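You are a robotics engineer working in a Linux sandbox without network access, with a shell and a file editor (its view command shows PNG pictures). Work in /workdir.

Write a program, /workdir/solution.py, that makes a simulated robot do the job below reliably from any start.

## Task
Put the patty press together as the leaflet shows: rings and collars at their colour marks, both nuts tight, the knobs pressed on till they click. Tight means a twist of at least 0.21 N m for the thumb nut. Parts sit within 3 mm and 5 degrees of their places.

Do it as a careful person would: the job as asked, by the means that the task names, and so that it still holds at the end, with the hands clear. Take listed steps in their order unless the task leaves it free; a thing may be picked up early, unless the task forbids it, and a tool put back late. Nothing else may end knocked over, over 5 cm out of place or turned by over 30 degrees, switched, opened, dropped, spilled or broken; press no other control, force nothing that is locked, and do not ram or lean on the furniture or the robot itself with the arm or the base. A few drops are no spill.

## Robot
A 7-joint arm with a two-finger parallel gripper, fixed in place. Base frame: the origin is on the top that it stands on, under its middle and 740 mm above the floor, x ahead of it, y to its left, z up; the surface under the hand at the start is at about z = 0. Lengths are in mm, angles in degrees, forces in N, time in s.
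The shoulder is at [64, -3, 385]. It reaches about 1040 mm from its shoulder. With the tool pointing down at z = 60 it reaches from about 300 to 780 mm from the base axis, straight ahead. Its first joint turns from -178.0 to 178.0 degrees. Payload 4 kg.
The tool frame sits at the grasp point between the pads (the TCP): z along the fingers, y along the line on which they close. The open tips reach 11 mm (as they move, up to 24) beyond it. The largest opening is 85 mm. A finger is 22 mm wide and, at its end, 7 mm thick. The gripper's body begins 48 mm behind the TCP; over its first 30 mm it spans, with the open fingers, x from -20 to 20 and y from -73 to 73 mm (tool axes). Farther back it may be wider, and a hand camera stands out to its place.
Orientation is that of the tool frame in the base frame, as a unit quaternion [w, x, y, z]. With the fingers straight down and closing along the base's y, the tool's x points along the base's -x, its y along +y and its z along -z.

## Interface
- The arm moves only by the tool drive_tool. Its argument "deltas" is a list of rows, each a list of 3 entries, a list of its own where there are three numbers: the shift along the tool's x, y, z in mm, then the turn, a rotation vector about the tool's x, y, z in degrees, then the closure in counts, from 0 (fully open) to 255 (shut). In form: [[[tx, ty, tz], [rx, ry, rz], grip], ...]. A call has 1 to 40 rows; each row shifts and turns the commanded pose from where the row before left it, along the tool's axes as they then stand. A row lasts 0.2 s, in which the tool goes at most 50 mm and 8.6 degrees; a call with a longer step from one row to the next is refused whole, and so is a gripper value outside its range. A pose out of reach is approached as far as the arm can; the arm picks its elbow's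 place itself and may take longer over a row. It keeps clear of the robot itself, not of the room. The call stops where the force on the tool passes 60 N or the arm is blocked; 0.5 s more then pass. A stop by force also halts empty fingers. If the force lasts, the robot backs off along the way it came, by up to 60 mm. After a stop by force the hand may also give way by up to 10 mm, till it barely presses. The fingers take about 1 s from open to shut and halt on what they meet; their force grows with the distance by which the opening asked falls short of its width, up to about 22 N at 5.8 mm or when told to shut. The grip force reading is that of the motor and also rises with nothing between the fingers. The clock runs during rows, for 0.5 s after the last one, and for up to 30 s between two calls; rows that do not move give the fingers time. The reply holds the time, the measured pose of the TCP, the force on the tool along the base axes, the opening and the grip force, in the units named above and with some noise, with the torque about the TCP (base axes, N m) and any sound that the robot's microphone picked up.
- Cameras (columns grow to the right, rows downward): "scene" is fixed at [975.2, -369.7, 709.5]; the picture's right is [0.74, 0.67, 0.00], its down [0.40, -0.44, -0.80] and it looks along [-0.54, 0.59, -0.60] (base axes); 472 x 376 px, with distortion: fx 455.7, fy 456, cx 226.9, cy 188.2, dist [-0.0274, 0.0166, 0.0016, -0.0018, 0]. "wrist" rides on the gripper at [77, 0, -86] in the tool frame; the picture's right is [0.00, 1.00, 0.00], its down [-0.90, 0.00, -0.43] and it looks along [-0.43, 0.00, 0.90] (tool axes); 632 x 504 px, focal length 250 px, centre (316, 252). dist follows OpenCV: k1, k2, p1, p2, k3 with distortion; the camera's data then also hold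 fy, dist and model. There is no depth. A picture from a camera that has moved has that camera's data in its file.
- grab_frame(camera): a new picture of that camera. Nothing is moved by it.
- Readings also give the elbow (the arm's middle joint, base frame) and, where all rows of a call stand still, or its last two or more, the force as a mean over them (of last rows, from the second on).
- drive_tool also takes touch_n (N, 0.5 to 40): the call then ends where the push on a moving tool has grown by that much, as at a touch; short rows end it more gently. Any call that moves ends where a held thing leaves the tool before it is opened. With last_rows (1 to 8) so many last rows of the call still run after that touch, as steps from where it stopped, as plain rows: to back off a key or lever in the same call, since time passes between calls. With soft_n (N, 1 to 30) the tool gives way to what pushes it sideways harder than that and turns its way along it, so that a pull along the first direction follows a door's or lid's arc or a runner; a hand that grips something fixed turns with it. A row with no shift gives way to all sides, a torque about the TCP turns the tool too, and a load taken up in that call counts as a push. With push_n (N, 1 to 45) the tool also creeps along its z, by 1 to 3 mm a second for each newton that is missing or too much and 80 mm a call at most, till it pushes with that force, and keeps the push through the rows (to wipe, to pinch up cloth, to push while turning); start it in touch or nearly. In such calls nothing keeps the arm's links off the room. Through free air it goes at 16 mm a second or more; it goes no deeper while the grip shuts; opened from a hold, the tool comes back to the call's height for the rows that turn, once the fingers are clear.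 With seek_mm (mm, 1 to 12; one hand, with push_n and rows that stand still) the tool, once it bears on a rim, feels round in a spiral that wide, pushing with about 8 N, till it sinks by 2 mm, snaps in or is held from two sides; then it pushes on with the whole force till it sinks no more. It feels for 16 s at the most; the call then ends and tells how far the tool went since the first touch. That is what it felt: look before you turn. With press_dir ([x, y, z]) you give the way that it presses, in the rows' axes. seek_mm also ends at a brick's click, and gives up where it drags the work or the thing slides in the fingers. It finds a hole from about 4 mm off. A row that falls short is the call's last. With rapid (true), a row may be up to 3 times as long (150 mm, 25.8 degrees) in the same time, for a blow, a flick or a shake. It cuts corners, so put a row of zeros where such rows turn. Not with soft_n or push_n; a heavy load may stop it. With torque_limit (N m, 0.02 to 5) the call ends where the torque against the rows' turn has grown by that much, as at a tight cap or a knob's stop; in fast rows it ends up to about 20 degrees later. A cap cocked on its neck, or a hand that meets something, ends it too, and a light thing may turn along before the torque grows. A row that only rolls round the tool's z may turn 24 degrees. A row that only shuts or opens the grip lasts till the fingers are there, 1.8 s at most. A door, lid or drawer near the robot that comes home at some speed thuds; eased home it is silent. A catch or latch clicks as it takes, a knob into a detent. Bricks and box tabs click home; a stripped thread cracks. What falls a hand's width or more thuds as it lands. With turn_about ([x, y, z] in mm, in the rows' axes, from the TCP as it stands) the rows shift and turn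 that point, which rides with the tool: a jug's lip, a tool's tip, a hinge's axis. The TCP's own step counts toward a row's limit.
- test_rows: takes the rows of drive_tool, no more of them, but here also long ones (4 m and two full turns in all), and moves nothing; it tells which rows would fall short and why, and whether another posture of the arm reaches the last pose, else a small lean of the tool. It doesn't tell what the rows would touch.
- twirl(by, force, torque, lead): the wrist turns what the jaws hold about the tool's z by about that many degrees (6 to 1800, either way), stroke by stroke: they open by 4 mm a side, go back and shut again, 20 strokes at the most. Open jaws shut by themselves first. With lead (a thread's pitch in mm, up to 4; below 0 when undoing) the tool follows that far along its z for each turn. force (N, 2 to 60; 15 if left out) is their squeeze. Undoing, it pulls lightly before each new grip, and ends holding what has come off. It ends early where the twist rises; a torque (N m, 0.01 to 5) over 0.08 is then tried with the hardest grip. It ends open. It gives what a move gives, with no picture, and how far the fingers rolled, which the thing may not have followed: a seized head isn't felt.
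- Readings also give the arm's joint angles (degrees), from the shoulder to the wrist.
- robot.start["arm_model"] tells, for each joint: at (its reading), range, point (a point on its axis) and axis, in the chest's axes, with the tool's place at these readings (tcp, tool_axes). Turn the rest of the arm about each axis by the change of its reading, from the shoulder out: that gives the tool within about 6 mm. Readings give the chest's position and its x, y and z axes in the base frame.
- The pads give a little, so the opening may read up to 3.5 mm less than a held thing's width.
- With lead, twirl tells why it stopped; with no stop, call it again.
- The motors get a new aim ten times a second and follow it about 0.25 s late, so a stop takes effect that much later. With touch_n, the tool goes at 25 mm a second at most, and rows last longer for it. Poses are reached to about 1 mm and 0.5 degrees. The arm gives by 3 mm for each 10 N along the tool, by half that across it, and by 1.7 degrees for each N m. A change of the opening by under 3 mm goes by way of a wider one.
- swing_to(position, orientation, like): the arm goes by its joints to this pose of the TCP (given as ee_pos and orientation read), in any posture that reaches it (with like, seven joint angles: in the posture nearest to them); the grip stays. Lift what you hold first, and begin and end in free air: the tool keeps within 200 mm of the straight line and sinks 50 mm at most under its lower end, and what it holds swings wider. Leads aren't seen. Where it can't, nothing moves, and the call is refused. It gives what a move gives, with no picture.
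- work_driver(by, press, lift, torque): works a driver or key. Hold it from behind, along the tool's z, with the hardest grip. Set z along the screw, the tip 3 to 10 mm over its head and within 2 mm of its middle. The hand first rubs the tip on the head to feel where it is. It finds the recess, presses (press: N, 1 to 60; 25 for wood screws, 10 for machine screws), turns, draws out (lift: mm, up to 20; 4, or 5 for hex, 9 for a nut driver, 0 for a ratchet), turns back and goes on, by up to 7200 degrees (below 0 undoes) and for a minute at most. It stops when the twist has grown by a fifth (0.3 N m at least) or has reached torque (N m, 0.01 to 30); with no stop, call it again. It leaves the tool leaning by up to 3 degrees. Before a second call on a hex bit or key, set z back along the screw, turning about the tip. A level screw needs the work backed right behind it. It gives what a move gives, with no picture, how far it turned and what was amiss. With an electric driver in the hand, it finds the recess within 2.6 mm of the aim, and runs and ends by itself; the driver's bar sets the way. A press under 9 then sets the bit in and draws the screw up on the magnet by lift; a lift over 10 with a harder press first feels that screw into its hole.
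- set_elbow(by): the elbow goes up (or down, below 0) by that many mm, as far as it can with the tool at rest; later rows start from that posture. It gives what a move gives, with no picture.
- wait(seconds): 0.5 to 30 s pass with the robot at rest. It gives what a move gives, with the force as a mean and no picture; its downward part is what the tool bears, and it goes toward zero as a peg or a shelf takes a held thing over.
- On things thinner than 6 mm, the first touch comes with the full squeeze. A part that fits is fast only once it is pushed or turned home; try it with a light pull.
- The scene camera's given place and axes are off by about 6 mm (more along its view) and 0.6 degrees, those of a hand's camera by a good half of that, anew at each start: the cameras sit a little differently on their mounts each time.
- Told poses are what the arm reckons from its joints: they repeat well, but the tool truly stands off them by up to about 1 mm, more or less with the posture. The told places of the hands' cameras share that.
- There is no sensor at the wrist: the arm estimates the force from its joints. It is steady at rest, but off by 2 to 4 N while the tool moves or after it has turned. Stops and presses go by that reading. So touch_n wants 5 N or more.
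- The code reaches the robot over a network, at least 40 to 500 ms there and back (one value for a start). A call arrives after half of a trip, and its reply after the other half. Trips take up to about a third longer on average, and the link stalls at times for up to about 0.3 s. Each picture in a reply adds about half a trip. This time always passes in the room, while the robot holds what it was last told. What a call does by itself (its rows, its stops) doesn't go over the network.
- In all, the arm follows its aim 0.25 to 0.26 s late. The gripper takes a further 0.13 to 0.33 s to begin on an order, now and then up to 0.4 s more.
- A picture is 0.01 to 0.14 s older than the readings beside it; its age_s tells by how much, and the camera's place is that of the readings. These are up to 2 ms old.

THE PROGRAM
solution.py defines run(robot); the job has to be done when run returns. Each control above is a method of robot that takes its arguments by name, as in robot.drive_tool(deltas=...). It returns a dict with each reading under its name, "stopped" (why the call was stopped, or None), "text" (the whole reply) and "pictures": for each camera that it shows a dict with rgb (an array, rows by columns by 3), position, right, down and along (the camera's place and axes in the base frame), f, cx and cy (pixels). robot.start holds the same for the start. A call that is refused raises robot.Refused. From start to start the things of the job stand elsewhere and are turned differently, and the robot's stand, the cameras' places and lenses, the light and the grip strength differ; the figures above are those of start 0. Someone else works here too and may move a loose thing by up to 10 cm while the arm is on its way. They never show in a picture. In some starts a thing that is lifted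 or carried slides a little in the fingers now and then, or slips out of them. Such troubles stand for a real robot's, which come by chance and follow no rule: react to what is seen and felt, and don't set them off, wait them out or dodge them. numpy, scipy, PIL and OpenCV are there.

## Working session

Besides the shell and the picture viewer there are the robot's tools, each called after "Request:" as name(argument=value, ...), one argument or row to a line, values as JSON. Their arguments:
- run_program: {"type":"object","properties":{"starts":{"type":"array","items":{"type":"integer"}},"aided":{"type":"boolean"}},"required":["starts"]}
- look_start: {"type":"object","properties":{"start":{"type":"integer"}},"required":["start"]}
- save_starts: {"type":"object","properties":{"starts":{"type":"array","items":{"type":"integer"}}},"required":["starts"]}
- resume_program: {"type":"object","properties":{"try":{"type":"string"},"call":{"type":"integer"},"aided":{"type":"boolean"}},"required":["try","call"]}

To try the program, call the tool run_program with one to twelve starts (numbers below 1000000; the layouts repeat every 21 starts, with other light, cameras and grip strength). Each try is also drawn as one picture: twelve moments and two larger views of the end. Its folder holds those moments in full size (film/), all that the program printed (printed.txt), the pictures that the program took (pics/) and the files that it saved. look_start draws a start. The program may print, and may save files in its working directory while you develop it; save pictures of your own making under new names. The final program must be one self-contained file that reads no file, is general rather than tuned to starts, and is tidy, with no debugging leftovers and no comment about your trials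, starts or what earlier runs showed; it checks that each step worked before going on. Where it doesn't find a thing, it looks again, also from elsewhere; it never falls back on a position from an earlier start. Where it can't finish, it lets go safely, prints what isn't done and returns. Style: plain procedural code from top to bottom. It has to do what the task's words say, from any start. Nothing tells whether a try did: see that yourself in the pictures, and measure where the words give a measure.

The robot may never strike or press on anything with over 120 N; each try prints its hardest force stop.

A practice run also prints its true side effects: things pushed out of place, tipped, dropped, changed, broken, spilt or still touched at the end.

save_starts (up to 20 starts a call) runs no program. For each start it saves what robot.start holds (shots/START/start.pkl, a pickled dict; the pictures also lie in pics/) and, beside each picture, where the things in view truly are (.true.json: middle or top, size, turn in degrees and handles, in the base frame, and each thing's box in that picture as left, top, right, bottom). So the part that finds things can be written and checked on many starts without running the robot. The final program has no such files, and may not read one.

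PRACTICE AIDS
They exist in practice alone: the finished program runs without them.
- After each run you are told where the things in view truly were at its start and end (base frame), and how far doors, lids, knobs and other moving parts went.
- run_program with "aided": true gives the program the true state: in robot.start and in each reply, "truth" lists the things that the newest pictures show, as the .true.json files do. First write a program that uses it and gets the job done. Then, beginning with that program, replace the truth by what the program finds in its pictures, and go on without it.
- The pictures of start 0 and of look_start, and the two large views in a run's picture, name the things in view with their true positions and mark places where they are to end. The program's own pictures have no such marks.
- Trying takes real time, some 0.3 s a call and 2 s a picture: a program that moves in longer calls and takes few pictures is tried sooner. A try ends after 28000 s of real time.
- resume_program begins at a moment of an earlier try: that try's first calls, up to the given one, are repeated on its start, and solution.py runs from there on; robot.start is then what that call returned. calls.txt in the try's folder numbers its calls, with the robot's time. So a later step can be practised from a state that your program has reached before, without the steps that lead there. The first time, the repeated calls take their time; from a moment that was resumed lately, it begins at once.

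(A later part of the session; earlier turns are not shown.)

```bash
cd /workdir && cat src/3_room.py src/4_moving.py src/5_finding.py
```

```text
# ---------------------------------------------------------------- what is known of the room

CELL, MAP_CELLS, MAP_CORNER = 2.0, 850, np.array([-650.0, -850.0])
MARGINS = {2: 200.0, 4: 8.0, 8: 2.0, 16: 0.6}
TRAVEL_HEIGHT = 145


def cells_of(points):
    index = np.clip((points[..., :2] - MAP_CORNER) / CELL, 0, MAP_CELLS - 1).astype(int)
    return index[..., 0], index[..., 1]


def bodies(without=None):
    """Kind and pose of the base, of the parts on it and of the loose parts."""
    if state.base is None:
        return []
    return ([("base", state.base)]
            + [(part.kind, compose(state.base, part.pose)) for part in state.fitted if part is not without]
            + [(part.kind, part.pose) for part in state.loose if part is not without])


def body_points(without=None, spacing=CELL):
    return np.vstack([to_world(pose, surface(kind, spacing)) for kind, pose in bodies(without)] + [UP])


def height_maps(without=None):
    """For each margin, the height below which something is within that margin."""
    heights = (state.board_votes > 0).astype(np.float32) * BOARD_TOP
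    points = np.vstack([body_points(without), state.clutter] + state.bumps[-2:])
    np.maximum.at(heights, cells_of(points), points[:, 2])
    return {margin: cv2.dilate(heights + (heights > BOARD_TOP) * np.float32(margin * 0.7),
                               cv2.getStructuringElement(cv2.MORPH_ELLIPSE, (margin + 1, margin + 1)))
            for margin in MARGINS}


def crowding(maps, points, under_plate=False):
    """A cost for bringing each set of points straight down to where they are."""
    cells = cells_of(points)
    depths = {margin: (maps[margin][cells] - points[..., 2]).max(-1) for margin in MARGINS}
    gap = stand_gap(points if under_plate else np.maximum(points, [-np.inf, -np.inf, STAND[1, 2]])).min(-1)
    return (sum(cost * (depths[margin] > 0) * (1 + depths[margin] / 50) for margin, cost in MARGINS.items())
            + np.interp(gap, (3, 5, 10, 20), (200, 14, 4, 0)))


def free_area():
    """The sides of the area that the robot and the parts take up."""
    known = [state.start, SHOULDER + [0, -80, 0], np.r_[POLE, 0]] + state.visited
    extents = dict(base=grid(POSTS, (-50, 50), [0]), bridge=grid(POSTS, [0], [0]))
    for kind, pose in bodies():
        known += list(to_world(pose, extents.get(kind, [UP * height_of(kind) / 2])))
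    return ConvexHull(np.array(known)[:, :2], qhull_options="QJ").equations


def overreach(points, inset=0):
    """How far points are beyond a border round the area in which things were first found. A wall may be there."""
    sides = free_area() if state.area is None else state.area
    return np.maximum((points[..., :2] @ sides[:, :2].T + sides[:, 2]).max(-1) - state.border + inset, 0)


def hand_overreach(poses):
    corners = np.vstack([grid(*box.T) for box in hand_boxes(60)[6:]] + [circle(62, -HAND, 50)[:, :3]])
    return overreach(carried(poses, corners * [0.92, 0.92, 1])).max(-1)


def in_sight(maps, eyes, points):
    """Whether nothing tall stands between each eye and each point."""
    probes = points[:, None] + (eyes[..., None, None, :] - points[:, None]) * np.geomspace(0.07, 0.9, 14)[:, None]
    return ((maps[8][cells_of(probes)] < np.maximum(probes[..., 2], 60)) & (stand_gap(probes) > 5)).all(-1)


def without_robot(view):
    """The view without the stand and its pole."""
    eye, axes = camera_of(view)
    pole = np.vstack([circle(POLE_RADIUS + 3, z, 20)[:, :3] for z in range(100, 700, 20)]) + np.r_[POLE, 0]
    ahead = [points[(points - eye) @ axes[:, 2] > 25] for points in (box_points(*STAND, 25), pole)]
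    return hiding(view, [points for points in ahead if len(points)])


def stereo_points(views):
    """Points on whatever has texture, from two views side by side."""
    left, right = sorted(views, key=lambda view: dot(view.tool[0], views[0].tool[1][:, 1]))
    (eye, axes), other = camera_of(left), camera_of(right)[0]
    common = turn_onto(axes[:, 0], unit(other - eye)) @ axes
    rows, columns = left.clear.shape
    flat = (np.dstack(np.meshgrid(np.arange(columns), np.arange(rows))) - left.centre) / left.focal
    rays = np.dstack([flat, np.ones((rows, columns))]) @ common.T
    pixels = [project(view, camera_of(view)[0] + 100 * rays) for view in (left, right)]
    greys = [np.pad(sample(view.smooth.mean(2) * STEP, p).astype(np.uint8), ((0, 0), (96, 0)))
             for view, p in zip((left, right), pixels)]
    matcher = cv2.StereoSGBM_create(0, 96, 5, 200, 1200, 1, 31, 15, 150, 1)
    shift = matcher.compute(*greys)[:, 96:] / 16
    across, down = (np.abs(cv2.Sobel(greys[0], cv2.CV_32F, *order))[:, 96:] for order in ((1, 0), (0, 1)))
    good = (across > 28) & (across > 0.45 * down) & (shift > 14)
    points = eye + rays[good] * (left.focal * length(other - eye) / shift[good])[:, None]
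    for view in (left, right):
        clear = cv2.erode(without_robot(view).clear, np.ones((13, 21)))
        points = points[sample(clear, project(view, points), cv2.INTER_NEAREST) > 0]
    return points


def note_room(left, right):
    """Adds the boards and the clutter that two views show to what is known."""
    points = stereo_points([left, right])
    points = points[(points[:, 2] > 28) & (points[:, 2] < 300) & (length(points[:, :2] - SHOULDER[:2]) > 200)]
    if len(points) > 12:
        points = points[cKDTree(points).query(points, [12])[0][:, 0] < 8]
        state.clutter = np.unique(np.vstack([state.clutter, np.round(points / 3) * 3]), axis=0)
    drop_parts_from_clutter()
    index = grid(*[np.arange(max(i - 170, 0), min(i + 170, MAP_CELLS)) for i in cells_of(left.tool[0])]).astype(int)
    spots = np.c_[MAP_CORNER + (index + 0.5) * CELL, np.full(len(index), BOARD_TOP)]
    blue = sample(tinted(left, "blue"), project(left, spots), cv2.INTER_NEAREST)
    weight = shows(without_robot(left), spots) * (300 / length(spots - camera_of(left)[0])) ** 3
    state.board_votes[index[:, 0], index[:, 1]] += weight * (blue - 0.3)


def drop_parts_from_clutter():
    """Takes the known parts and stray specks out of the clutter."""
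    for kind, pose in bodies():
        gaps = cKDTree(to_world(pose, surface(kind, 8.0))[:, :2]).query(state.clutter[:, :2], distance_upper_bound=30)[0]
        state.clutter = state.clutter[gaps > (14 if kind in SHAPES else 22)]
    if len(state.clutter):
        state.clutter = state.clutter[cKDTree(state.clutter).query(state.clutter, [28])[0][:, 0] < 45]


# ---------------------------------------------------------------- moving

def note(reply):
    """Keeps the readings of a reply."""
    w, x, y, z = reply["orientation"]
    state.tool = np.array(reply["ee_pos"], float), Rotation.from_quat([x, y, z, w]).as_matrix()
    state.joints, state.opening = np.array(reply["joint angles"], float), reply["gripper_width"]
    state.heard += " " + str(reply.get("heard") or "")
    return reply


def counts_for(opening):
    return int(np.clip(round((85.5 - opening) / 0.336), 0, 255))


def raised(pose, by):
    return pose[0] + UP * np.asarray(by)[..., None], pose[1]


def drive(goal, step=30.0, **options):
    """Takes the tool straight to a pose. Returns whether it got there without a stop."""
    start = state.aim
    shift, rotation = goal[0] - start[0], turn_vector(start[1].T @ goal[1])
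    count = int(max(length(shift) / step, length(rotation) / 6)) + 1
    rows = [[(shift / count @ start[1] @ turn(rotation * k / count)).tolist(), (rotation / count).tolist(), state.grip]
            for k in range(count)]
    for first in range(0, count, 40):
        stopped = note(state.robot.drive_tool(deltas=rows[first:first + 40], **options))["stopped"]
        if stopped:
            break
    arrived = not stopped and length(state.tool[0] - goal[0]) < 4
    on_line = start[0] + unit(shift) * dot(state.tool[0] - start[0], unit(shift))
    if arrived:
        state.aim = goal
    elif length(rotation) < 1 and length(on_line - state.tool[0]) < 2:
        state.aim = on_line, goal[1]
    else:
        state.aim = state.tool
    return arrived


def set_opening(opening):
    """Opens or closes the fingers; 0 shuts them with their whole force."""
    state.grip = counts_for(opening) if opening else 255
    note(state.robot.drive_tool(deltas=[[[0, 0, 0], [0, 0, 0], state.grip]]))


def swing(joints, retreat=True):
    """Takes the arm by its joints to a posture. Returns whether it got there.
    Where the arm meets something, it goes back and from then on keeps farther from where walls may be."""
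    before = present_posture()
    place, axes = (a[0] for a in arm_at(joints[None])[2])
    x, y, z, w = Rotation.from_matrix(axes).as_quat().tolist()
    stopped = note(state.robot.swing_to(position=place.tolist(), orientation=[w, x, y, z], like=joints.tolist()))["stopped"]
    arrived = not stopped and length(state.tool[0] - place) < 4 and length(turn_vector(state.tool[1].T @ axes)) < 2
    state.aim = (place, axes) if arrived else state.tool
    if not arrived and "left the tool" not in (stopped or "") and retreat:
        state.border = max(state.border - 15, 0)
        swing(before, False)
    return arrived


def route(maps, goal, refusals):
    """The postures by way of which the arm swings most safely to a goal.
    After refusals, other ways get their turn, and a wrist that has to bend over to its other side is first stretched."""
    start = present_posture()
    legs, risk = [goal], np.inf if refusals else route_risk(maps, start, (start + goal)[None] / 2, goal)[0]
    for spread in (1.2, 1.6, 2.0, 2.5):
        if risk > 60 * (spread - 1.15):
            ways = start + (goal - start) * state.random.uniform(0.25, 0.75, (150, 1))
            ways += state.random.normal(0, [9, 9, 12, 14, 12, 16, 35], (150, 7)) * state.random.uniform(0, spread, (150, 1))
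            ways = np.clip(ways, JOINT_RANGE[0] + 8, JOINT_RANGE[1] - 8)
            if refusals % 3 and start[5] * np.sign(goal[5]) < 3:
                ways[:, 5] = 4 * np.sign(goal[5])
            detour = np.abs(ways - start).max(1) + np.abs(goal - ways).max(1) - np.abs(goal - start).max()
            costs = route_risk(maps, start, ways, goal) + 1 + detour / 15 + state.random.uniform(0, 3 * refusals, 150)
            if costs.min() < risk:
                legs, risk = [ways[costs.argmin()], goal], costs.min()
    return legs


def present_posture():
    joints = postures(state.aim)[0]
    return joints[length(joints - state.joints).argmin()]


def load_points(spacing):
    """Points on the hand and on what it holds, in the tool's axes."""
    points = hand_points(round(min(state.opening, 85)), spacing)
    return np.vstack([points, to_world(state.held.pose, surface(state.held.kind, 8.0))]) if state.held else points


def route_risk(maps, start, ways, goal):
    """A cost for what the arm comes near when it swings to a goal by way of each posture."""
    along = np.linspace(0, 1, 10)[:, None]
    corners = np.stack(np.broadcast_arrays(start, ways, goal), 1)[:, :, None]
    elbow, wrist, poses = arm_at((corners[:, :2] + np.diff(corners, axis=1) * along).reshape(-1, 7))
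    points, places = carried(poses, load_points(12.0)), poses[0].reshape(-1, len(along), 3)
    straight = places[:, :1] + (places[:, -1:] - places[:, :1]) * along
    dangers = np.stack([(maps[16][cells_of(points)] + 10 - points[..., 2]).max(-1), 120 - points[..., 2].min(-1),
                        2 * (117 - pole_gap(elbow, wrist)), 3 * (30 - stand_gap(points).min(-1)),
                        hand_overreach(poses) - 16, overreach(elbow) / 8, length(places - straight).ravel() - 170,
                        (straight[..., 2].min(1, keepdims=True) - places[..., 2]).ravel() - 35])
    dangers = np.clip(dangers, 0, 200).reshape(len(dangers), len(ways), -1)
    return (dangers.max(2) - dangers[..., [0, -1]].max(2)).sum(0)


def rise():
    """Lifts the hand and its load to where they can travel: straight up, once clear of the robot's plate."""
    tips = to_world(state.aim, UP * 18)
    out = way_out(tips, state.aim[1])
    if tips[2] < STAND[0, 2] and length(out) > 2:
        drive((state.aim[0] + UP * 15 + out, state.aim[1]), 10)
    lack = TRAVEL_HEIGHT - to_world(state.aim, load_points(12.0))[:, 2].min()
    return lack < 4 or drive(raised(state.aim, lack), 25)


def travel(goal):
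    """Swings to a posture, by way of another one where that is safer. Returns whether it got there."""
    maps = height_maps()
    for refusals in range(24):
        try:
            return all(swing(leg) for leg in route(maps, goal, refusals))
        except state.robot.Refused:
            continue
    return False


def look():
    """A new view from the wrist camera."""
    picture = state.robot.grab_frame(camera="wrist")["pictures"]["wrist"]
    return make_view(picture, (state.tool[0], camera_axes(picture) @ CAMERA_MOUNT[1].T), state.opening)


# ---------------------------------------------------------------- finding the base

def base_in(view):
    """The likeliest base in a view, from its row of marks: support, pose and the marks' colours."""
    spots = {}
    for colour in MARK_COLOURS:
        _, _, stats, centres = cv2.connectedComponentsWithStats(tinted(view, colour))
        largest = [k for k in np.argsort(-stats[:, 4])[:25] if k and stats[k, 4] >= 10]
        spots[colour] = on_level(view, centres[largest], BASE_SIZE[2])
    found = [(0.0, None, None)]
    for order in permutations(MARK_COLOURS):
        for first, last in product(spots[order[0]], spots[order[2]]):
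            middle = (first + last) / 2
            if abs(length(last - first) - 2 * STATIONS[2]) < 18 and (length(spots[order[1]] - middle) < 9).any():
                axes = turn(UP * heading_of(last - first))
                pose = middle - axes @ [0, MARK_Y, BASE_SIZE[2]], axes
                pose = fit([view], "base", pose, [6, 6, 0, 0, 0, 3], (6, 4, 3, 2))
                found.append((support([view], "base", None, pose), pose, order))
    return best_of(found)


def look_twice():
    """Two views side by side, which also tell what stands in the room."""
    first = look()
    sides = state.aim[0] + np.outer([-40, 40], state.aim[1][:, 1]), np.stack([state.aim[1]] * 2)
    joints, strain = postures(sides)
    cost = ((strain + length(joints - state.joints) / 2).min(1) + (hand_overreach(sides) / 15) ** 2
            + crowding(height_maps(), carried(sides, load_points(12.0))))
    drive((sides[0][cost.argmin()], state.aim[1]), 21)
    views = [first, look()]
    if length(views[1].tool[0] - first.tool[0]) > 25:
        note_room(*views)
    return views


def table_spots():
    spots = grid(np.arange(-600, 1000, 35), np.arange(-800, 800, 35), [BOARD_TOP])
    under_stand = ((spots > STAND[0] + 30) & (spots < STAND[1] - 30))[:, :2].all(1)
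    return spots[(length(spots[:, :2] - SHOULDER[:2]) < 900) & ~under_stand]


def coverage(maps, tools, spots):
    """How well the wrist camera sees each spot from each pose of the tool, from 0 to 1."""
    eyes = carried(tools, state.mount[0][None])
    x, y, z = np.moveaxis((spots - eyes) @ tools[1] @ state.mount[1], -1, 0)
    framed = (np.abs(x) < 1.1 * z) & (y > -0.85 * z) & (y < np.where(np.abs(x) < 0.25 * z, 0.55, 0.12) * z)
    return framed * in_sight(maps, eyes[:, 0], spots) * np.clip((560 - length(spots - eyes)) / 200, 0, 1)


def best_lookout(centres, spread, looked_from):
    """The posture from which most shows of what is near these centres and has not been seen yet."""
    maps, spots = height_maps(), table_spots()
    need = np.exp(-cKDTree(np.array(centres)[:, :2]).query(spots[:, :2])[0] / spread) * (maps[16][cells_of(spots)] < 125)
    if looked_from:
        need *= np.exp(-2 * coverage(maps, stacked(looked_from), spots).sum(0))
    spots = spots[state.random.choice(len(spots), 160, p=need / need.sum())]
    places = spots[state.random.integers(len(spots), size=4000)] + state.random.normal(0, 140, (4000, 3))
    places = places[np.argsort(overreach(places), kind="stable")[:500]]
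    places[:, 2] = state.random.uniform(190, 290, len(places))
    leans = state.random.normal(0, 16, (len(places), 3)) * [1, 1, 0]
    tools = places, np.stack([turn(lean) @ pointing_down(state.random.uniform(0, 360)) for lean in leans])
    joints, strain = postures(tools)
    effort = strain + np.abs(joints - state.joints).max(-1) / 20
    risk = (hand_overreach(tools) / 10) ** 3 + 20 * crowding(maps, carried(raised(tools, -25), load_points(12.0)))
    best = ((coverage(maps, tools, spots).sum(1) + 0.01) / (14 + effort.min(1) + risk)).argmax()
    return joints[best, effort[best].argmin()]


def posture_for(pose):
    joints, strain = postures(pose)
    effort = strain + np.abs(joints - state.joints).max(-1) / 100
    return joints[effort.argmin()] if np.isfinite(effort.min()) else None


def sight_base():
    """Looks for the base with both cameras, from one place after another."""
    looked_from = []
    for _ in range(10):
        for view in (look(), make_view(state.robot.grab_frame(camera="scene")["pictures"]["scene"])):
            score, pose, order = base_in(view)
            if score > 0.3:
                state.base, state.marks = pose, order
                return
        looked_from.append(state.tool)
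        travel(best_lookout([state.start], 400, looked_from))
        state.visited.append(state.tool[0])
    raise RuntimeError("the base was not found")


def measure_base():
    """Looks at the base from all sides, which gives its pose and how the camera truly sits."""
    for _ in range(3):
        sight_base()
        inward = heading_of(SHOULDER - state.base[0])
        views = []
        for roll in np.array([135, 45, -45, -135]) * (1 if state.joints[6] > 0 else -1):
            above = state.base[0] + turn(UP * inward) @ [0, roll / 2.5, TRAVEL_HEIGHT + 15]
            posture = posture_for((above, pointing_down(inward + roll)))
            if posture is not None and travel(posture):
                views += look_twice()
        score, pose, order = best_of([base_in(view) for view in views[::2]] + [(0.0, None, None)])
        if score > 0.25 and len(views) > 4:
            state.mount = CAMERA_MOUNT
            pose = fit(views, "base", pose, [9, 9, 0, 0, 0, 3], (12, 9, 7))
            state.base, state.marks = calibrate(views, [("base", pose, [9, 9, 0, 0, 0, 9])])[0], order
            if support(views, "base", None, state.base) > 0.5:
                return views
    raise RuntimeError("the base could not be measured")
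```

```bash
cd /workdir && cat src/6_parts.py src/7_planning.py
```

```text
# ---------------------------------------------------------------- finding the parts

SEARCH_REACH = dict(ring=22, plunger=22, disc=22, sleeve=24, nut=16, knob=16, collar=16)
CONVINCING = 0.48


def unhidden(view, near=None, without=None):
    """The view without the robot, the base's marks and posts, and the other known parts."""
    return hiding(without_robot(view), [to_world(pose, piece) for kind, pose in bodies(without)
                                        if near is None or kind not in SHAPES or length(pose[0] - near) < 150
                                        for piece in convex_pieces(kind)])


@lru_cache(None)
def convex_pieces(kind):
    if kind == "base":
        return ([grid((x - 25, x + 25), (MARK_Y - 8, MARK_Y + 8), [BASE_SIZE[2]]) for x in STATIONS]
                + [grid((x - 4, x + 4), (-4, 4), (BASE_SIZE[2], POST_TOP)) for x in POSTS])
    if kind == "bridge":
        return [grid((-1, 1), (-1, 1), (0, 1)) * BRIDGE_SIZE]
    wall = SHAPES[kind]["wall"]
    return [np.vstack([circle(r, h, 6)[:, :3] for r, h in piece])
            for piece in ((wall[:2], wall[2:]) if kind == "plunger" else (wall,))]


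def best_views(views, place, without=None, most=5):
    """A few near views in which a place shows, from directions as different as can be."""
    views = [view for view in views if shows(view, place) and length(camera_of(view)[0] - place) < 650]
    chosen = []
    while views and len(chosen) < most:
        rays = np.array([camera_of(view)[0] - place for view in views])
        apart = [angle_between(unit(rays), unit(camera_of(view)[0] - place)) for view in chosen]
        merit = (10 + np.min(apart + [np.full(len(rays), 30)], 0)) / length(rays) ** 2
        view = unhidden(views.pop(merit.argmax()), place, without)
        if shows(view, place + circle(8, 0, 6)[:, :3]).mean() > 0.4:
            chosen.append(view)
    return chosen


def resting(kind, axes, middle, level):
    """The pose of a part with these axes that has its middle over a place and rests on a level."""
    place = middle - axes[:, 2] * height_of(kind) / 2
    return np.r_[place[:2], level - (np.vstack(convex_pieces(kind)) @ axes[2]).min()], axes


@lru_cache(None)
def attitudes(kind, leaning):
    """The ways for a part to be turned: standing and lying, and leaning too if asked for."""
    spacing = dict(plunger=9, sleeve=12, collar=30).get(kind, 22.5)
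    tilts = [0, LYING_TILT[kind]] + [180] * (kind in ("disc", "nut", "knob"))
    if leaning:
        tilts += [9, 18, 95, 111] if kind == "plunger" else list(np.arange(spacing, max(tilts) - 5, spacing))
    return [turn(UP * heading) @ turn([0, tilt, 0]) for tilt in sorted(set(tilts))
            for heading in np.linspace(0, 360, 1 + int(360 / spacing * np.sin(np.radians(tilt))), endpoint=False)
            if heading < 180 or tilt != 90 or kind not in SYMMETRIC]


def spots_below(view, level):
    """A square of places 4 mm apart under the camera, and which of them are near enough to judge."""
    eye = camera_of(view)[0]
    steps = np.arange(-450, 450, 4)
    spots = grid(eye[0] + steps, eye[1] + steps, [level]).reshape(len(steps), -1, 3)
    return spots, length(spots - eye) < 560


def likely_spots(view, kind, colour):
    """Places where the view shows the part's colour and edges that run all ways, best first."""
    spots, near = spots_below(view, 15)
    pixels = project(view, spots)
    field = view.field * STEP * view.clear[..., None]
    layers = cv2.GaussianBlur(np.dstack([field, length(field), tinted(view, colour)]), (0, 0), 1.5)
    size = (int(max(radius_of(kind), 14) / 4) * 2 + 3,) * 2
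    layers = cv2.GaussianBlur(cv2.blur(sample(layers, pixels) * near[..., None], size), (0, 0), 1.5)
    score = (layers[..., 2] - length(layers[..., :2])) * np.minimum(1, layers[..., 3] / 0.25) ** 2
    score *= 1 - 0.75 * sample(furniture_in(view), pixels)
    found = []
    while score.max() > 0.025 and len(found) < 70:
        i, j = np.unravel_index(score.argmax(), score.shape)
        found.append(spots[i, j])
        cv2.circle(score, (int(j), int(i)), SEARCH_REACH[kind] // 3, 0, -1)
    return found


def guess_bridge(view, half_width):
    """The best match for a long black bar in a view, as score and pose."""
    spots, near = spots_below(view, 27)
    black = (sample(tinted(view, "black"), project(view, spots)) * near).astype(np.float32)
    offsets = grid(*[np.arange(-160, 161, 4)] * 2, [0]).reshape(81, 81, 3)
    found = []
    for heading in range(0, 180, 3):
        x, y, _ = np.moveaxis(np.abs(offsets @ turn(UP * heading)) - [BRIDGE_SIZE[0], half_width, 0], -1, 0)
        bar, flanks = (x < 0) & (y < 0), (np.maximum(x, y) > 5) & (np.maximum(x, y) < 18)
        scores = cv2.filter2D(black, -1, bar / bar.sum() - flanks / flanks.sum(), borderType=cv2.BORDER_CONSTANT)
        found.append((scores.max(), (spots.reshape(-1, 3)[scores.argmax()] - 7 * UP, turn(UP * heading))))
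    return best_of(found)


def furniture_in(view):
    """The pixels on clutter that is too large to be a part."""
    taken = np.zeros((MAP_CELLS, MAP_CELLS), np.uint8)
    taken[cells_of(state.clutter)] = 1
    _, labels, stats, _ = cv2.connectedComponentsWithStats(cv2.dilate(taken, np.ones((4, 4))))
    labels = labels[cells_of(state.clutter)]
    tall = np.bincount(labels, state.clutter[:, 2] > 50, len(stats)) > 50
    x, y = project(view, state.clutter[(tall & (stats[:, 2:4].max(1) * CELL > 100))[labels]]).astype(int).T
    mask = np.zeros(view.clear.shape, np.uint8)
    mask[np.clip(y, 0, mask.shape[0] - 1), np.clip(x, 0, mask.shape[1] - 1)] = 1
    return cv2.erode(cv2.dilate(mask, np.ones((35, 35))), np.ones((21, 21)))


def guess_at(view, kind, colour, spot, turns):
    """The best match near a spot among these ways of turning the part, as score and pose."""
    eye = camera_of(view)[0]
    pace = 1.7 * (eye[2] - spot[2]) / view.focal
    shifts = grid(*[np.arange(-SEARCH_REACH[kind], SEARCH_REACH[kind], pace)] * 2, [0])
    found = []
    for axes in turns:
        pose = resting(kind, axes, spot, np.mean(levels_at(spot)))
        heart = to_world(pose, UP * 8) if kind == "plunger" else middle_of(kind, pose)
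        pose = pose[0] + on_level(view, project(view, spot), heart[2]) - heart, axes
        scores = match(view, kind, colour, pose, shifts)
        found.append((scores.max(), (pose[0] + shifts[scores.argmax()], axes)))
    return best_of(found)


def span_of(kind, pose):
    """The heights of a part's lowest and highest point."""
    heights = to_world(pose, np.vstack(convex_pieces(kind)))[:, 2]
    return heights.min(), heights.max()


def flipped(kind, pose):
    return compose(pose, (UP * height_of(kind), turn([180, 0, 0])))


def settle(views, kind, colour, guess):
    """Fits a loose part, and stands it flat on table, board or base where the views allow that.
    Returns support and pose."""
    free = fit(views, kind, guess, [4, 4, 4] + ([2, 2, 4] if kind == "bridge" else [12, 12, 12]), (4, 3, 3, 2, 1.5))
    flats = []
    for pose in (guess, free):
        vertical = UP * np.sign(pose[1][2, 2])
        tilt = angle_between(pose[1][:, 2], vertical)
        if tilt < (np.degrees(BOARD_TOP * 0.42 / radius_of(kind)) if kind in SHAPES else 1.5):
            middle, axes = middle_of(kind, pose), turn_onto(pose[1][:, 2], vertical) @ pose[1]
            low = max(middle[2] - height_of(kind) / 2, 0)
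            levels = [z for z in levels_at(middle) if abs(z - low) < 5.5]
            flats += [fit(views, kind, resting(kind, axes, middle, z), [4, 4, 0 if levels else 4, 0, 0, 4], (3, 2, 1.5))
                      for z in levels or [low]]
    score = support(views, kind, colour, free)
    flat = best_of([(support(views, kind, colour, flat), flat) for flat in flats] + [(0.0, free)])
    return flat if flat[0] > (0.8 if tilt < 7 else 0.9) * score else (score, free)


def over_base(points):
    """Whether any of the points is over the base."""
    return (np.abs(to_local(state.base, points)) < BASE_SIZE)[..., :2].all(-1).any()


def levels_at(place):
    """The heights at which a part may rest at a place."""
    return [BASE_SIZE[2]] if over_base(place) else [0, BOARD_TOP]


def standing_of(kind, score, pose):
    """Support weighed by how usual it is for a part to be turned like that."""
    tilt = angle_between(pose[1][:, 2], UP)
    tilt = min(tilt, 180 - tilt) if kind in SYMMETRIC else tilt
    usual = np.interp(tilt, (0, 0.1, 6, 9, 110, 130, 179.9, 180), (1, 0.83, 0.83, 0.93, 0.93, 0.8, 0.8, 0.88))
    lowest = min(to_world(pose, np.vstack(convex_pieces(kind))), key=lambda point: point[2])
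    return score * usual * (levels_at(lowest)[0] - 5 < lowest[2] < 26)


def pin_down(views, kind, colour, guess):
    """Searches round a guessed pose for the one that all views bear out best. Returns support and pose."""
    middle = middle_of(kind, guess)
    near = np.arange(-9, 9.1, 1.5)
    if kind == "bridge":
        heading = heading_of(guess[1][:, 0])
        levels, shifts = (4, 17), grid(np.arange(-30, 31, 2), 1.3 * near, (-3.5, 3.5)) @ turn(UP * heading).T
        rounds = [[turn(UP * (heading + change)) for change in range(-3, 4)] + [guess[1]],
                  [turn(UP * (heading + change)) @ turn([0, pitch, 0]) @ turn([side, 0, 0]) for change in range(-4, 5, 2)
                   for pitch in (0, -4, 4, -9, 9, -15, 15, -22, 22) for side in (0, -25, 25, 90)]]
    else:
        levels, shifts = [0], grid(near, near, [0, 4, BOARD_TOP] + [BASE_SIZE[2]] * int(over_base(middle)))
        rounds = [[LEVEL, guess[1]], attitudes(kind, True)]
    best = 0.0, guess
    for turns in rounds:
        found = []
        for axes, level in product(turns, levels):
            pose = resting(kind, axes, middle + (kind == "plunger") * 34 * (axes - guess[1])[:, 2], level)
            scores = sum(match(view, kind, colour, pose, shifts) for view in views[:3])
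            found.append((scores.max(), (pose[0] + shifts[scores.argmax()], axes)))
        found = [settle(views, kind, colour, pose) for _, pose in sorted(found, key=lambda entry: -entry[0])[:6]]
        best = max(found + [best], key=lambda entry: standing_of(kind, *entry))
        if best[0] < 0.27 and (kind in SHAPES or not state.first_views) or best[0] > 0.6 and best[1][1][2, 2] > 0.999999:
            break
    return best


def missing():
    """Kind and colour of the parts whose places are not all known."""
    known = [(part.kind, part.colour) for part in state.loose + state.fitted]
    return [(kind, colour) for kind, colour, number in PARTS if known.count((kind, colour)) < number]


def right_way_up(views, kind, pose):
    """The pose, or the same upside down where the views favour that. A disc has a hole in its foot."""
    other = flipped(kind, pose)
    if kind in ("nut", "knob"):
        score, other = settle(views, kind, None, other)
        return other if score > 1.12 * support(views, kind, None, pose) else pose
    votes = 0.0
    for view in views if kind == "disc" else ():
        facing = dot(unit(camera_of(view)[0] - pose[0]), pose[1][:, 2])
        hole, face = (to_world(other if facing > 0 else pose, circle(r, 0, 2)[:, :3]) for r in (2.5, 9))
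        if abs(facing) > 0.3 and shows(view, face).all():
            inner, outer = (sample(view.smooth, project(view, points)).mean() for points in (hole, face))
            votes += facing * np.clip(inner / outer - 0.83, -0.1, 0.1)
    return other if votes < 0 else pose


def lacks_grooves(views, pose):
    """Whether near views show the top of what seems a disc, but no grooves in it."""
    rows = np.vstack([circle(r, 10.5, 1.5) for r in np.arange(8, 19, 0.5)])
    points, tangents = to_world(pose, rows[:, :3]), rows[:, 3:] @ pose[1].T
    scores = []
    for view in views:
        if length(camera_of(view)[0] - pose[0]) < 290 and shows(view, points).mean() > 0.7:
            pixels, normals = outline_pixels(view, points, tangents)
            scores.append(dot(sample(view.field, pixels), doubled(normals)).mean())
    return max(scores, default=1) < 0.05


def recognise(views, kind, colour, guess):
    """What is at a guessed pose, be it the guessed kind or its lookalike: kind, colour, support and pose."""
    score, pose = pin_down(views, kind, colour, guess)
    for plain, marked in LOOKALIKES.items():
        if kind == marked and score < CONVINCING:
            other = pin_down(views, plain, COLOURS[plain], guess)
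            if other[0] > max(score, 0.4):
                kind, colour, (score, pose) = plain, COLOURS[plain], other
        if kind == plain and score > 0.4:
            other = pin_down(views, marked, COLOURS[marked], pose)
            if other[0] > (max(0.4, 0.68 * score) if (plain, colour) in missing() else 0.28):
                return marked, COLOURS[marked], max(other[0], (3 * score + other[0]) / 4), other[1]
    return kind, colour, score, pose


def is_new(kind, score, pose):
    """Whether the first views of the table show no such thing at this pose."""
    earlier = best_views(state.first_views, middle_of(kind, pose))
    return bool(earlier) and support(earlier, kind, None, pose) < 0.55 * score


def identify(views, kind, colour, guess):
    """Takes a guess up among the loose parts if the views bear it out. Less will do where it has newly appeared."""
    views = best_views(views, to_world(guess, UP * 8))
    if len(views) < 2 or length(middle_of(kind, guess)[:2] - SHOULDER[:2]) > 900:
        return
    kind, colour, score, pose = recognise(views, kind, colour, guess)
    if score > CONVINCING - 0.1 and (kind, colour) in missing():
        on_furniture = np.mean([sample(furniture_in(view), project(view, to_world(pose, UP * 8))) for view in views])
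        doubt = 0.15 * on_furniture ** 2 + (0.04 if len(views) < 3 else -0.1 * is_new(kind, score, pose))
        if standing_of(kind, score, pose) > CONVINCING + doubt:
            pose = right_way_up(views, kind, pose)
            state.loose.append(SimpleNamespace(kind=kind, colour=colour, pose=pose, views=views, score=score))
            drop_parts_from_clutter()


def pick_out(views, fresh, depth):
    """Looks for the missing parts in the fresh views. Only at the depth likeliest spots
    of each view are they also tried lying."""
    for kind, colour in missing():
        guesses = []
        for view in map(unhidden, fresh):
            if kind == "bridge":
                guesses += [guess_bridge(view, half_width) for half_width in (16, 8)[:1 + (depth > 4)]]
                continue
            for rank, spot in enumerate(likely_spots(view, kind, colour)):
                guesses.append(guess_at(view, kind, colour, spot, attitudes(kind, False) if rank < depth else [LEVEL]))
        tried = [np.full(3, np.inf)]
        for score, guess in sorted(guesses, key=lambda entry: -entry[0]):
            place = middle_of(kind, guess)
            if score > 0.24 and len(tried) < 8 + 2 * depth and (kind, colour) in missing() and length(tried - place).min() > 5:
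                tried.append(place)
                identify(views, kind, colour, guess)


def forget(part):
    state.loose = [other for other in state.loose if other is not part]
    state.fitted = [other for other in state.fitted if other is not part]


def recalibrate(views):
    """Betters the camera's calibration with the parts that stand upright."""
    parts = [part for part in state.loose if part.kind in SHAPES and part.pose[1][2, 2] > 0.999999]
    things = [("base", state.base, [3, 3, 0, 0, 0, 1])] + [(part.kind, part.pose, [3, 3, 0, 0, 0, 0]) for part in parts]
    state.base, *poses = calibrate(views, things)
    for part, pose in zip(parts, poses):
        part.pose = pose


def showing(view, part, pose):
    """Support for a known part. From near, gloss and shade can hide that it is black or pale,
    and the holes of a fitted bridge are filled."""
    colour = part.colour if part.colour in MARK_COLOURS else None
    return support([view], part.kind, colour, pose, part is fitted_at("bridge", 0))


def share_shown(view, part):
    return shows(view, model(part.kind, part.pose, camera_of(view)[0])[0]).mean()


def forget_the_moved(view):
    """Forgets the loose parts whose places a view shows well, but not the parts."""
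    for part in state.loose:
        if length(part.pose[0] - camera_of(view)[0]) < 400 and share_shown(view, part) > 0.8:
            bare = unhidden(view, part.pose[0], part)
            if share_shown(bare, part) > 0.8 and showing(bare, part, fit([bare], part.kind, part.pose, [2] * 3 + [0] * 3)) < 0.3:
                forget(part)


def search(wanted, views, near=None, patience=16):
    """Looks from one place after another until none of the wanted kinds and colours is missing.
    What has been found is measured again with the later views, and struck off if they belie it."""
    known = {id(part): part for part in state.loose}
    forget_the_moved(views[-1])
    pick_out(views, views[::2], 3 if near is None else 20)
    for count in range(1, patience + 2):
        if not set(wanted) & set(missing()) or count % 4 == 1:
            for part in [part for part in state.loose if id(part) not in known]:
                forget(part)
                identify(views, part.kind, part.colour, part.pose)
            pick_out(views, views[-8::2] if count > 4 else [], 8 * count)
        if not set(wanted) & set(missing()) or count > patience:
            return
        close = near is not None and count < 6
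        centres = [near] if close else [pose[0] for _, pose in bodies()] + state.visited
        travel(best_lookout(centres, 25 + 15 * count if close else 100, [view.tool for view in views[::2]]))
        views += look_twice()
        if state.first_views:
            forget_the_moved(views[-1])
        else:
            recalibrate(views[::2])
        pick_out(views, views[-1:], 20 if close else 4)


# ---------------------------------------------------------------- choosing a grip

# Width, middle of the wall that can be gripped, height of a grip from above, and its depth in the fingers.
GRIPS = dict(disc=(46, 5.5, 7, 4), ring=(56, 16, 24, 8), plunger=(10, 35, 68, 10), sleeve=(20, 29, 48, 10),
             bridge=(32, 5, 5, 5), nut=(29.3, 10, 11, 5), collar=(22, 7, 9, 5), knob=(30.5, 17.5, 17.5, 6.5))

# Parts that can also be gripped across two flat faces when they lie on their side.
THICKNESS = dict(disc=11, plunger=10, bridge=10, ring=32, collar=14)
PLAY = 12
LEANS = (0, 7, 15, 24, 34, 45, 55, 65, 77, 90, 103, 115, 125, 135, 146, 165, 180)
OUT_OF_THE_QUESTION = 150


@lru_cache(None)
def grips(kind):
    """The ways to grip a part, easiest first. pose is the tool's in the part's axes, lean its angle
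    from the part's axis, and pad the middle of the grip in the tool's axes."""
    width, middle, height, depth = GRIPS[kind]
    holds = []
    for lean, along in product({side * lean for lean in LEANS for side in (1, -1)}, range(-24, 37, 12)):
        level = middle + (height - middle) * np.cos(np.radians(lean)) + along
        if along == 0 or middle > 25 and 15 < level < height + 6:
            holds.append((abs(lean) / 3.5 + abs(along) / 3, abs(lean), width, UP * level, turn([0, lean, 0])))
    if kind in THICKNESS:
        holds.append((40, 90, THICKNESS[kind], np.array([0, 5 - radius_of(kind), THICKNESS[kind] / 2]), turn([90, 0, 0])))
    found = []
    for (cost, lean, span, contact, axes), less, aside in product(holds, (0, 0.5, 1), (0, -5, 5, -8, 8)):
        axes, pad = axes @ pointing_down(0), np.array([aside, 0, tip_depth(span) - depth + less * (depth - 1.5)])
        found.append(SimpleNamespace(cost=cost + 5 * less ** 2 + 3 * less + abs(aside) ** 3 / 50, lean=lean,
                                     width=span, pad=pad, pose=(contact - axes @ pad, axes)))
    return sorted(found, key=lambda grip: grip.cost)


def spun(kind, pose):
    """All the poses at which a part is just as it is at this one."""
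    ends = [pose, flipped(kind, pose)] if kind in SYMMETRIC else [pose]
    return stacked([(place, axes @ turn(UP * angle)) for place, axes in ends
                    for angle in range(0, 360, 180 if kind == "bridge" else 9)])


def way_out(place, axes):
    """The shift, square to the fingers, that takes what is at this place clear of the robot's plate."""
    away = (place - np.clip(place, STAND[0] + 40, STAND[1] - 40)) * [1, 1, 0]
    away = unit(away) * np.maximum(42 - length((place - np.clip(place, *STAND))[..., None, :2]), 0)
    return away - axes[..., 1] * dot(axes[..., 1], away)[..., None]


def reaching(maps, kind, poses, grip):
    """What it costs the arm to hold a part at each of these poses with this grip, coming from above,
    and its postures over them at the height of travel."""
    places, axes = carried(poses, grip.pose[0][None])[:, 0], poses[1] @ grip.pose[1]
    slant, skew = angle_between(axes[:, :, 2], -UP), np.abs(axes[:, 2, 1])
    cost = np.where((slant < 66.5) & (skew < 0.6), (skew / 0.2) ** 2 + (np.maximum(slant - 35, 0) / 6) ** 2, np.inf)
    body = carried(poses, np.vstack(convex_pieces(kind)))
    hand = np.vstack([hand_points(grip.width + PLAY, 4.0), finger_tips(grip.width)])
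    cost += np.interp((axes[:, 2] @ hand.T).min(1) + places[:, 2], (0, 0.5, 2.5), (OUT_OF_THE_QUESTION, 8, 0))
    out, joints = way_out(body.mean(1), axes), np.zeros((len(cost), 7))
    keep = cost < OUT_OF_THE_QUESTION
    if keep.any():
        tools = places[keep], axes[keep]
        beyond = np.maximum(hand_overreach(tools) - overreach(body[keep]).max(1), 0)
        cost[keep] += crowding(maps, carried(tools, hand), out.any()) + np.minimum((beyond / 8) ** 2, beyond * 0.8)
        if out.any():
            points = carried(raised(tools, 15), np.vstack([hand, to_local(grip.pose, surface(kind))]))
            cost[keep] += crowding(maps, points + out[keep, None])
        keep = cost < OUT_OF_THE_QUESTION
    if keep.any():
        lifts = np.linspace(0, TRAVEL_HEIGHT - body[..., 2].min(), 3)[:, None]
        every, strain = postures(raised((places[keep] + out[keep] * (lifts[..., None] > 0), axes[keep]), lifts))
        strain = strain.max(0) + np.maximum(np.ptp(every, axis=0).max(-1) - 45, 0)
        cost[keep] += strain.min(1)
        joints[keep] = every[-1, np.arange(len(strain)), strain.argmin(1)]
    return cost, joints


def way_cost(start, goal):
    return np.abs(goal - start).max(-1) / 60


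def best_move(parts, targets, most_lean=180, bound=OUT_OF_THE_QUESTION):
    """The easiest way to pick one of these parts up so that it can be put at one of the target poses.
    None if all ways cost more than the bound."""
    best = None
    for part in parts:
        maps, poses = height_maps(part), spun(part.kind, part.pose)
        tilts = [angle_between(axes[:, :, 2], UP) for _, axes in (poses, targets)]
        for grip in grips(part.kind):
            if grip.lean > most_lean or grip.cost > bound - 2 or max(np.abs(t - grip.lean).min() for t in tilts) > 66:
                continue
            picks, joints = reaching(maps, part.kind, poses, grip)
            picks += grip.cost + way_cost(state.joints, joints)
            picks += sum(25 * np.exp(-length(joints - tried) / 40) for tried in state.tried[:-1])
            if picks.min() < bound - 2:
                puts, ends = reaching(maps, part.kind, targets, grip)
                picks += (puts + way_cost(joints[:, None], ends)).min(1)
                k = picks.argmin()
                if picks[k] < bound - 1:
                    bound = picks[k]
                    best = SimpleNamespace(cost=bound, part=part, pose=(poses[0][k], poses[1][k]), grip=grip,
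                                           joints=joints[k], targets=targets)
    return best


def best_put(targets):
    """The posture from which the held part is best put at one of the target poses, and that pose; or None."""
    grip = SimpleNamespace(width=state.held.grip.width, pose=invert(state.held.pose))
    cost, joints = reaching(height_maps(), state.held.kind, targets, grip)
    k = (cost + way_cost(state.joints, joints)).argmin()
    return (joints[k], (targets[0][k], targets[1][k])) if cost[k] < OUT_OF_THE_QUESTION else None


def free_spots(kind, tilt):
    """Poses for a part just above the bare table, in easy reach and as far from all else as can be."""
    room = cv2.distanceTransform((height_maps()[2] == 0).astype(np.uint8), cv2.DIST_L2, 5) * CELL
    spots = SHOULDER * [1, 1, 0] + grid(np.arange(-640, 641, 10), np.arange(-640, 641, 10), [0])
    room = np.minimum(room[cells_of(spots)], stand_gap(spots + UP * STAND[1, 2]) - 30)
    merit = (np.minimum(room, 150 if kind == "bridge" else 75) - overreach(spots, state.border)
             - np.abs(length(spots - SHOULDER * [1, 1, 0]) - 380) / 5 - length(spots - state.base[0]) / 20)
    spins = [0] if not tilt else [90, 270] if kind == "bridge" else [0, 90, 180, 270]
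    turns = [turn(UP * heading) @ turn([0, tilt, 0]) @ turn(UP * spin) for heading in range(0, 360, 15) for spin in spins]
    poses = []
    while not poses or len(poses) < 3 * len(turns) and room[merit.argmax()] > (140 if kind == "bridge" else 45):
        spot = spots[merit.argmax()]
        poses += [resting(kind, axes, spot, 3) for axes in turns]
        merit[length(spots - spot) < 90] = -np.inf
    return stacked(poses)
```

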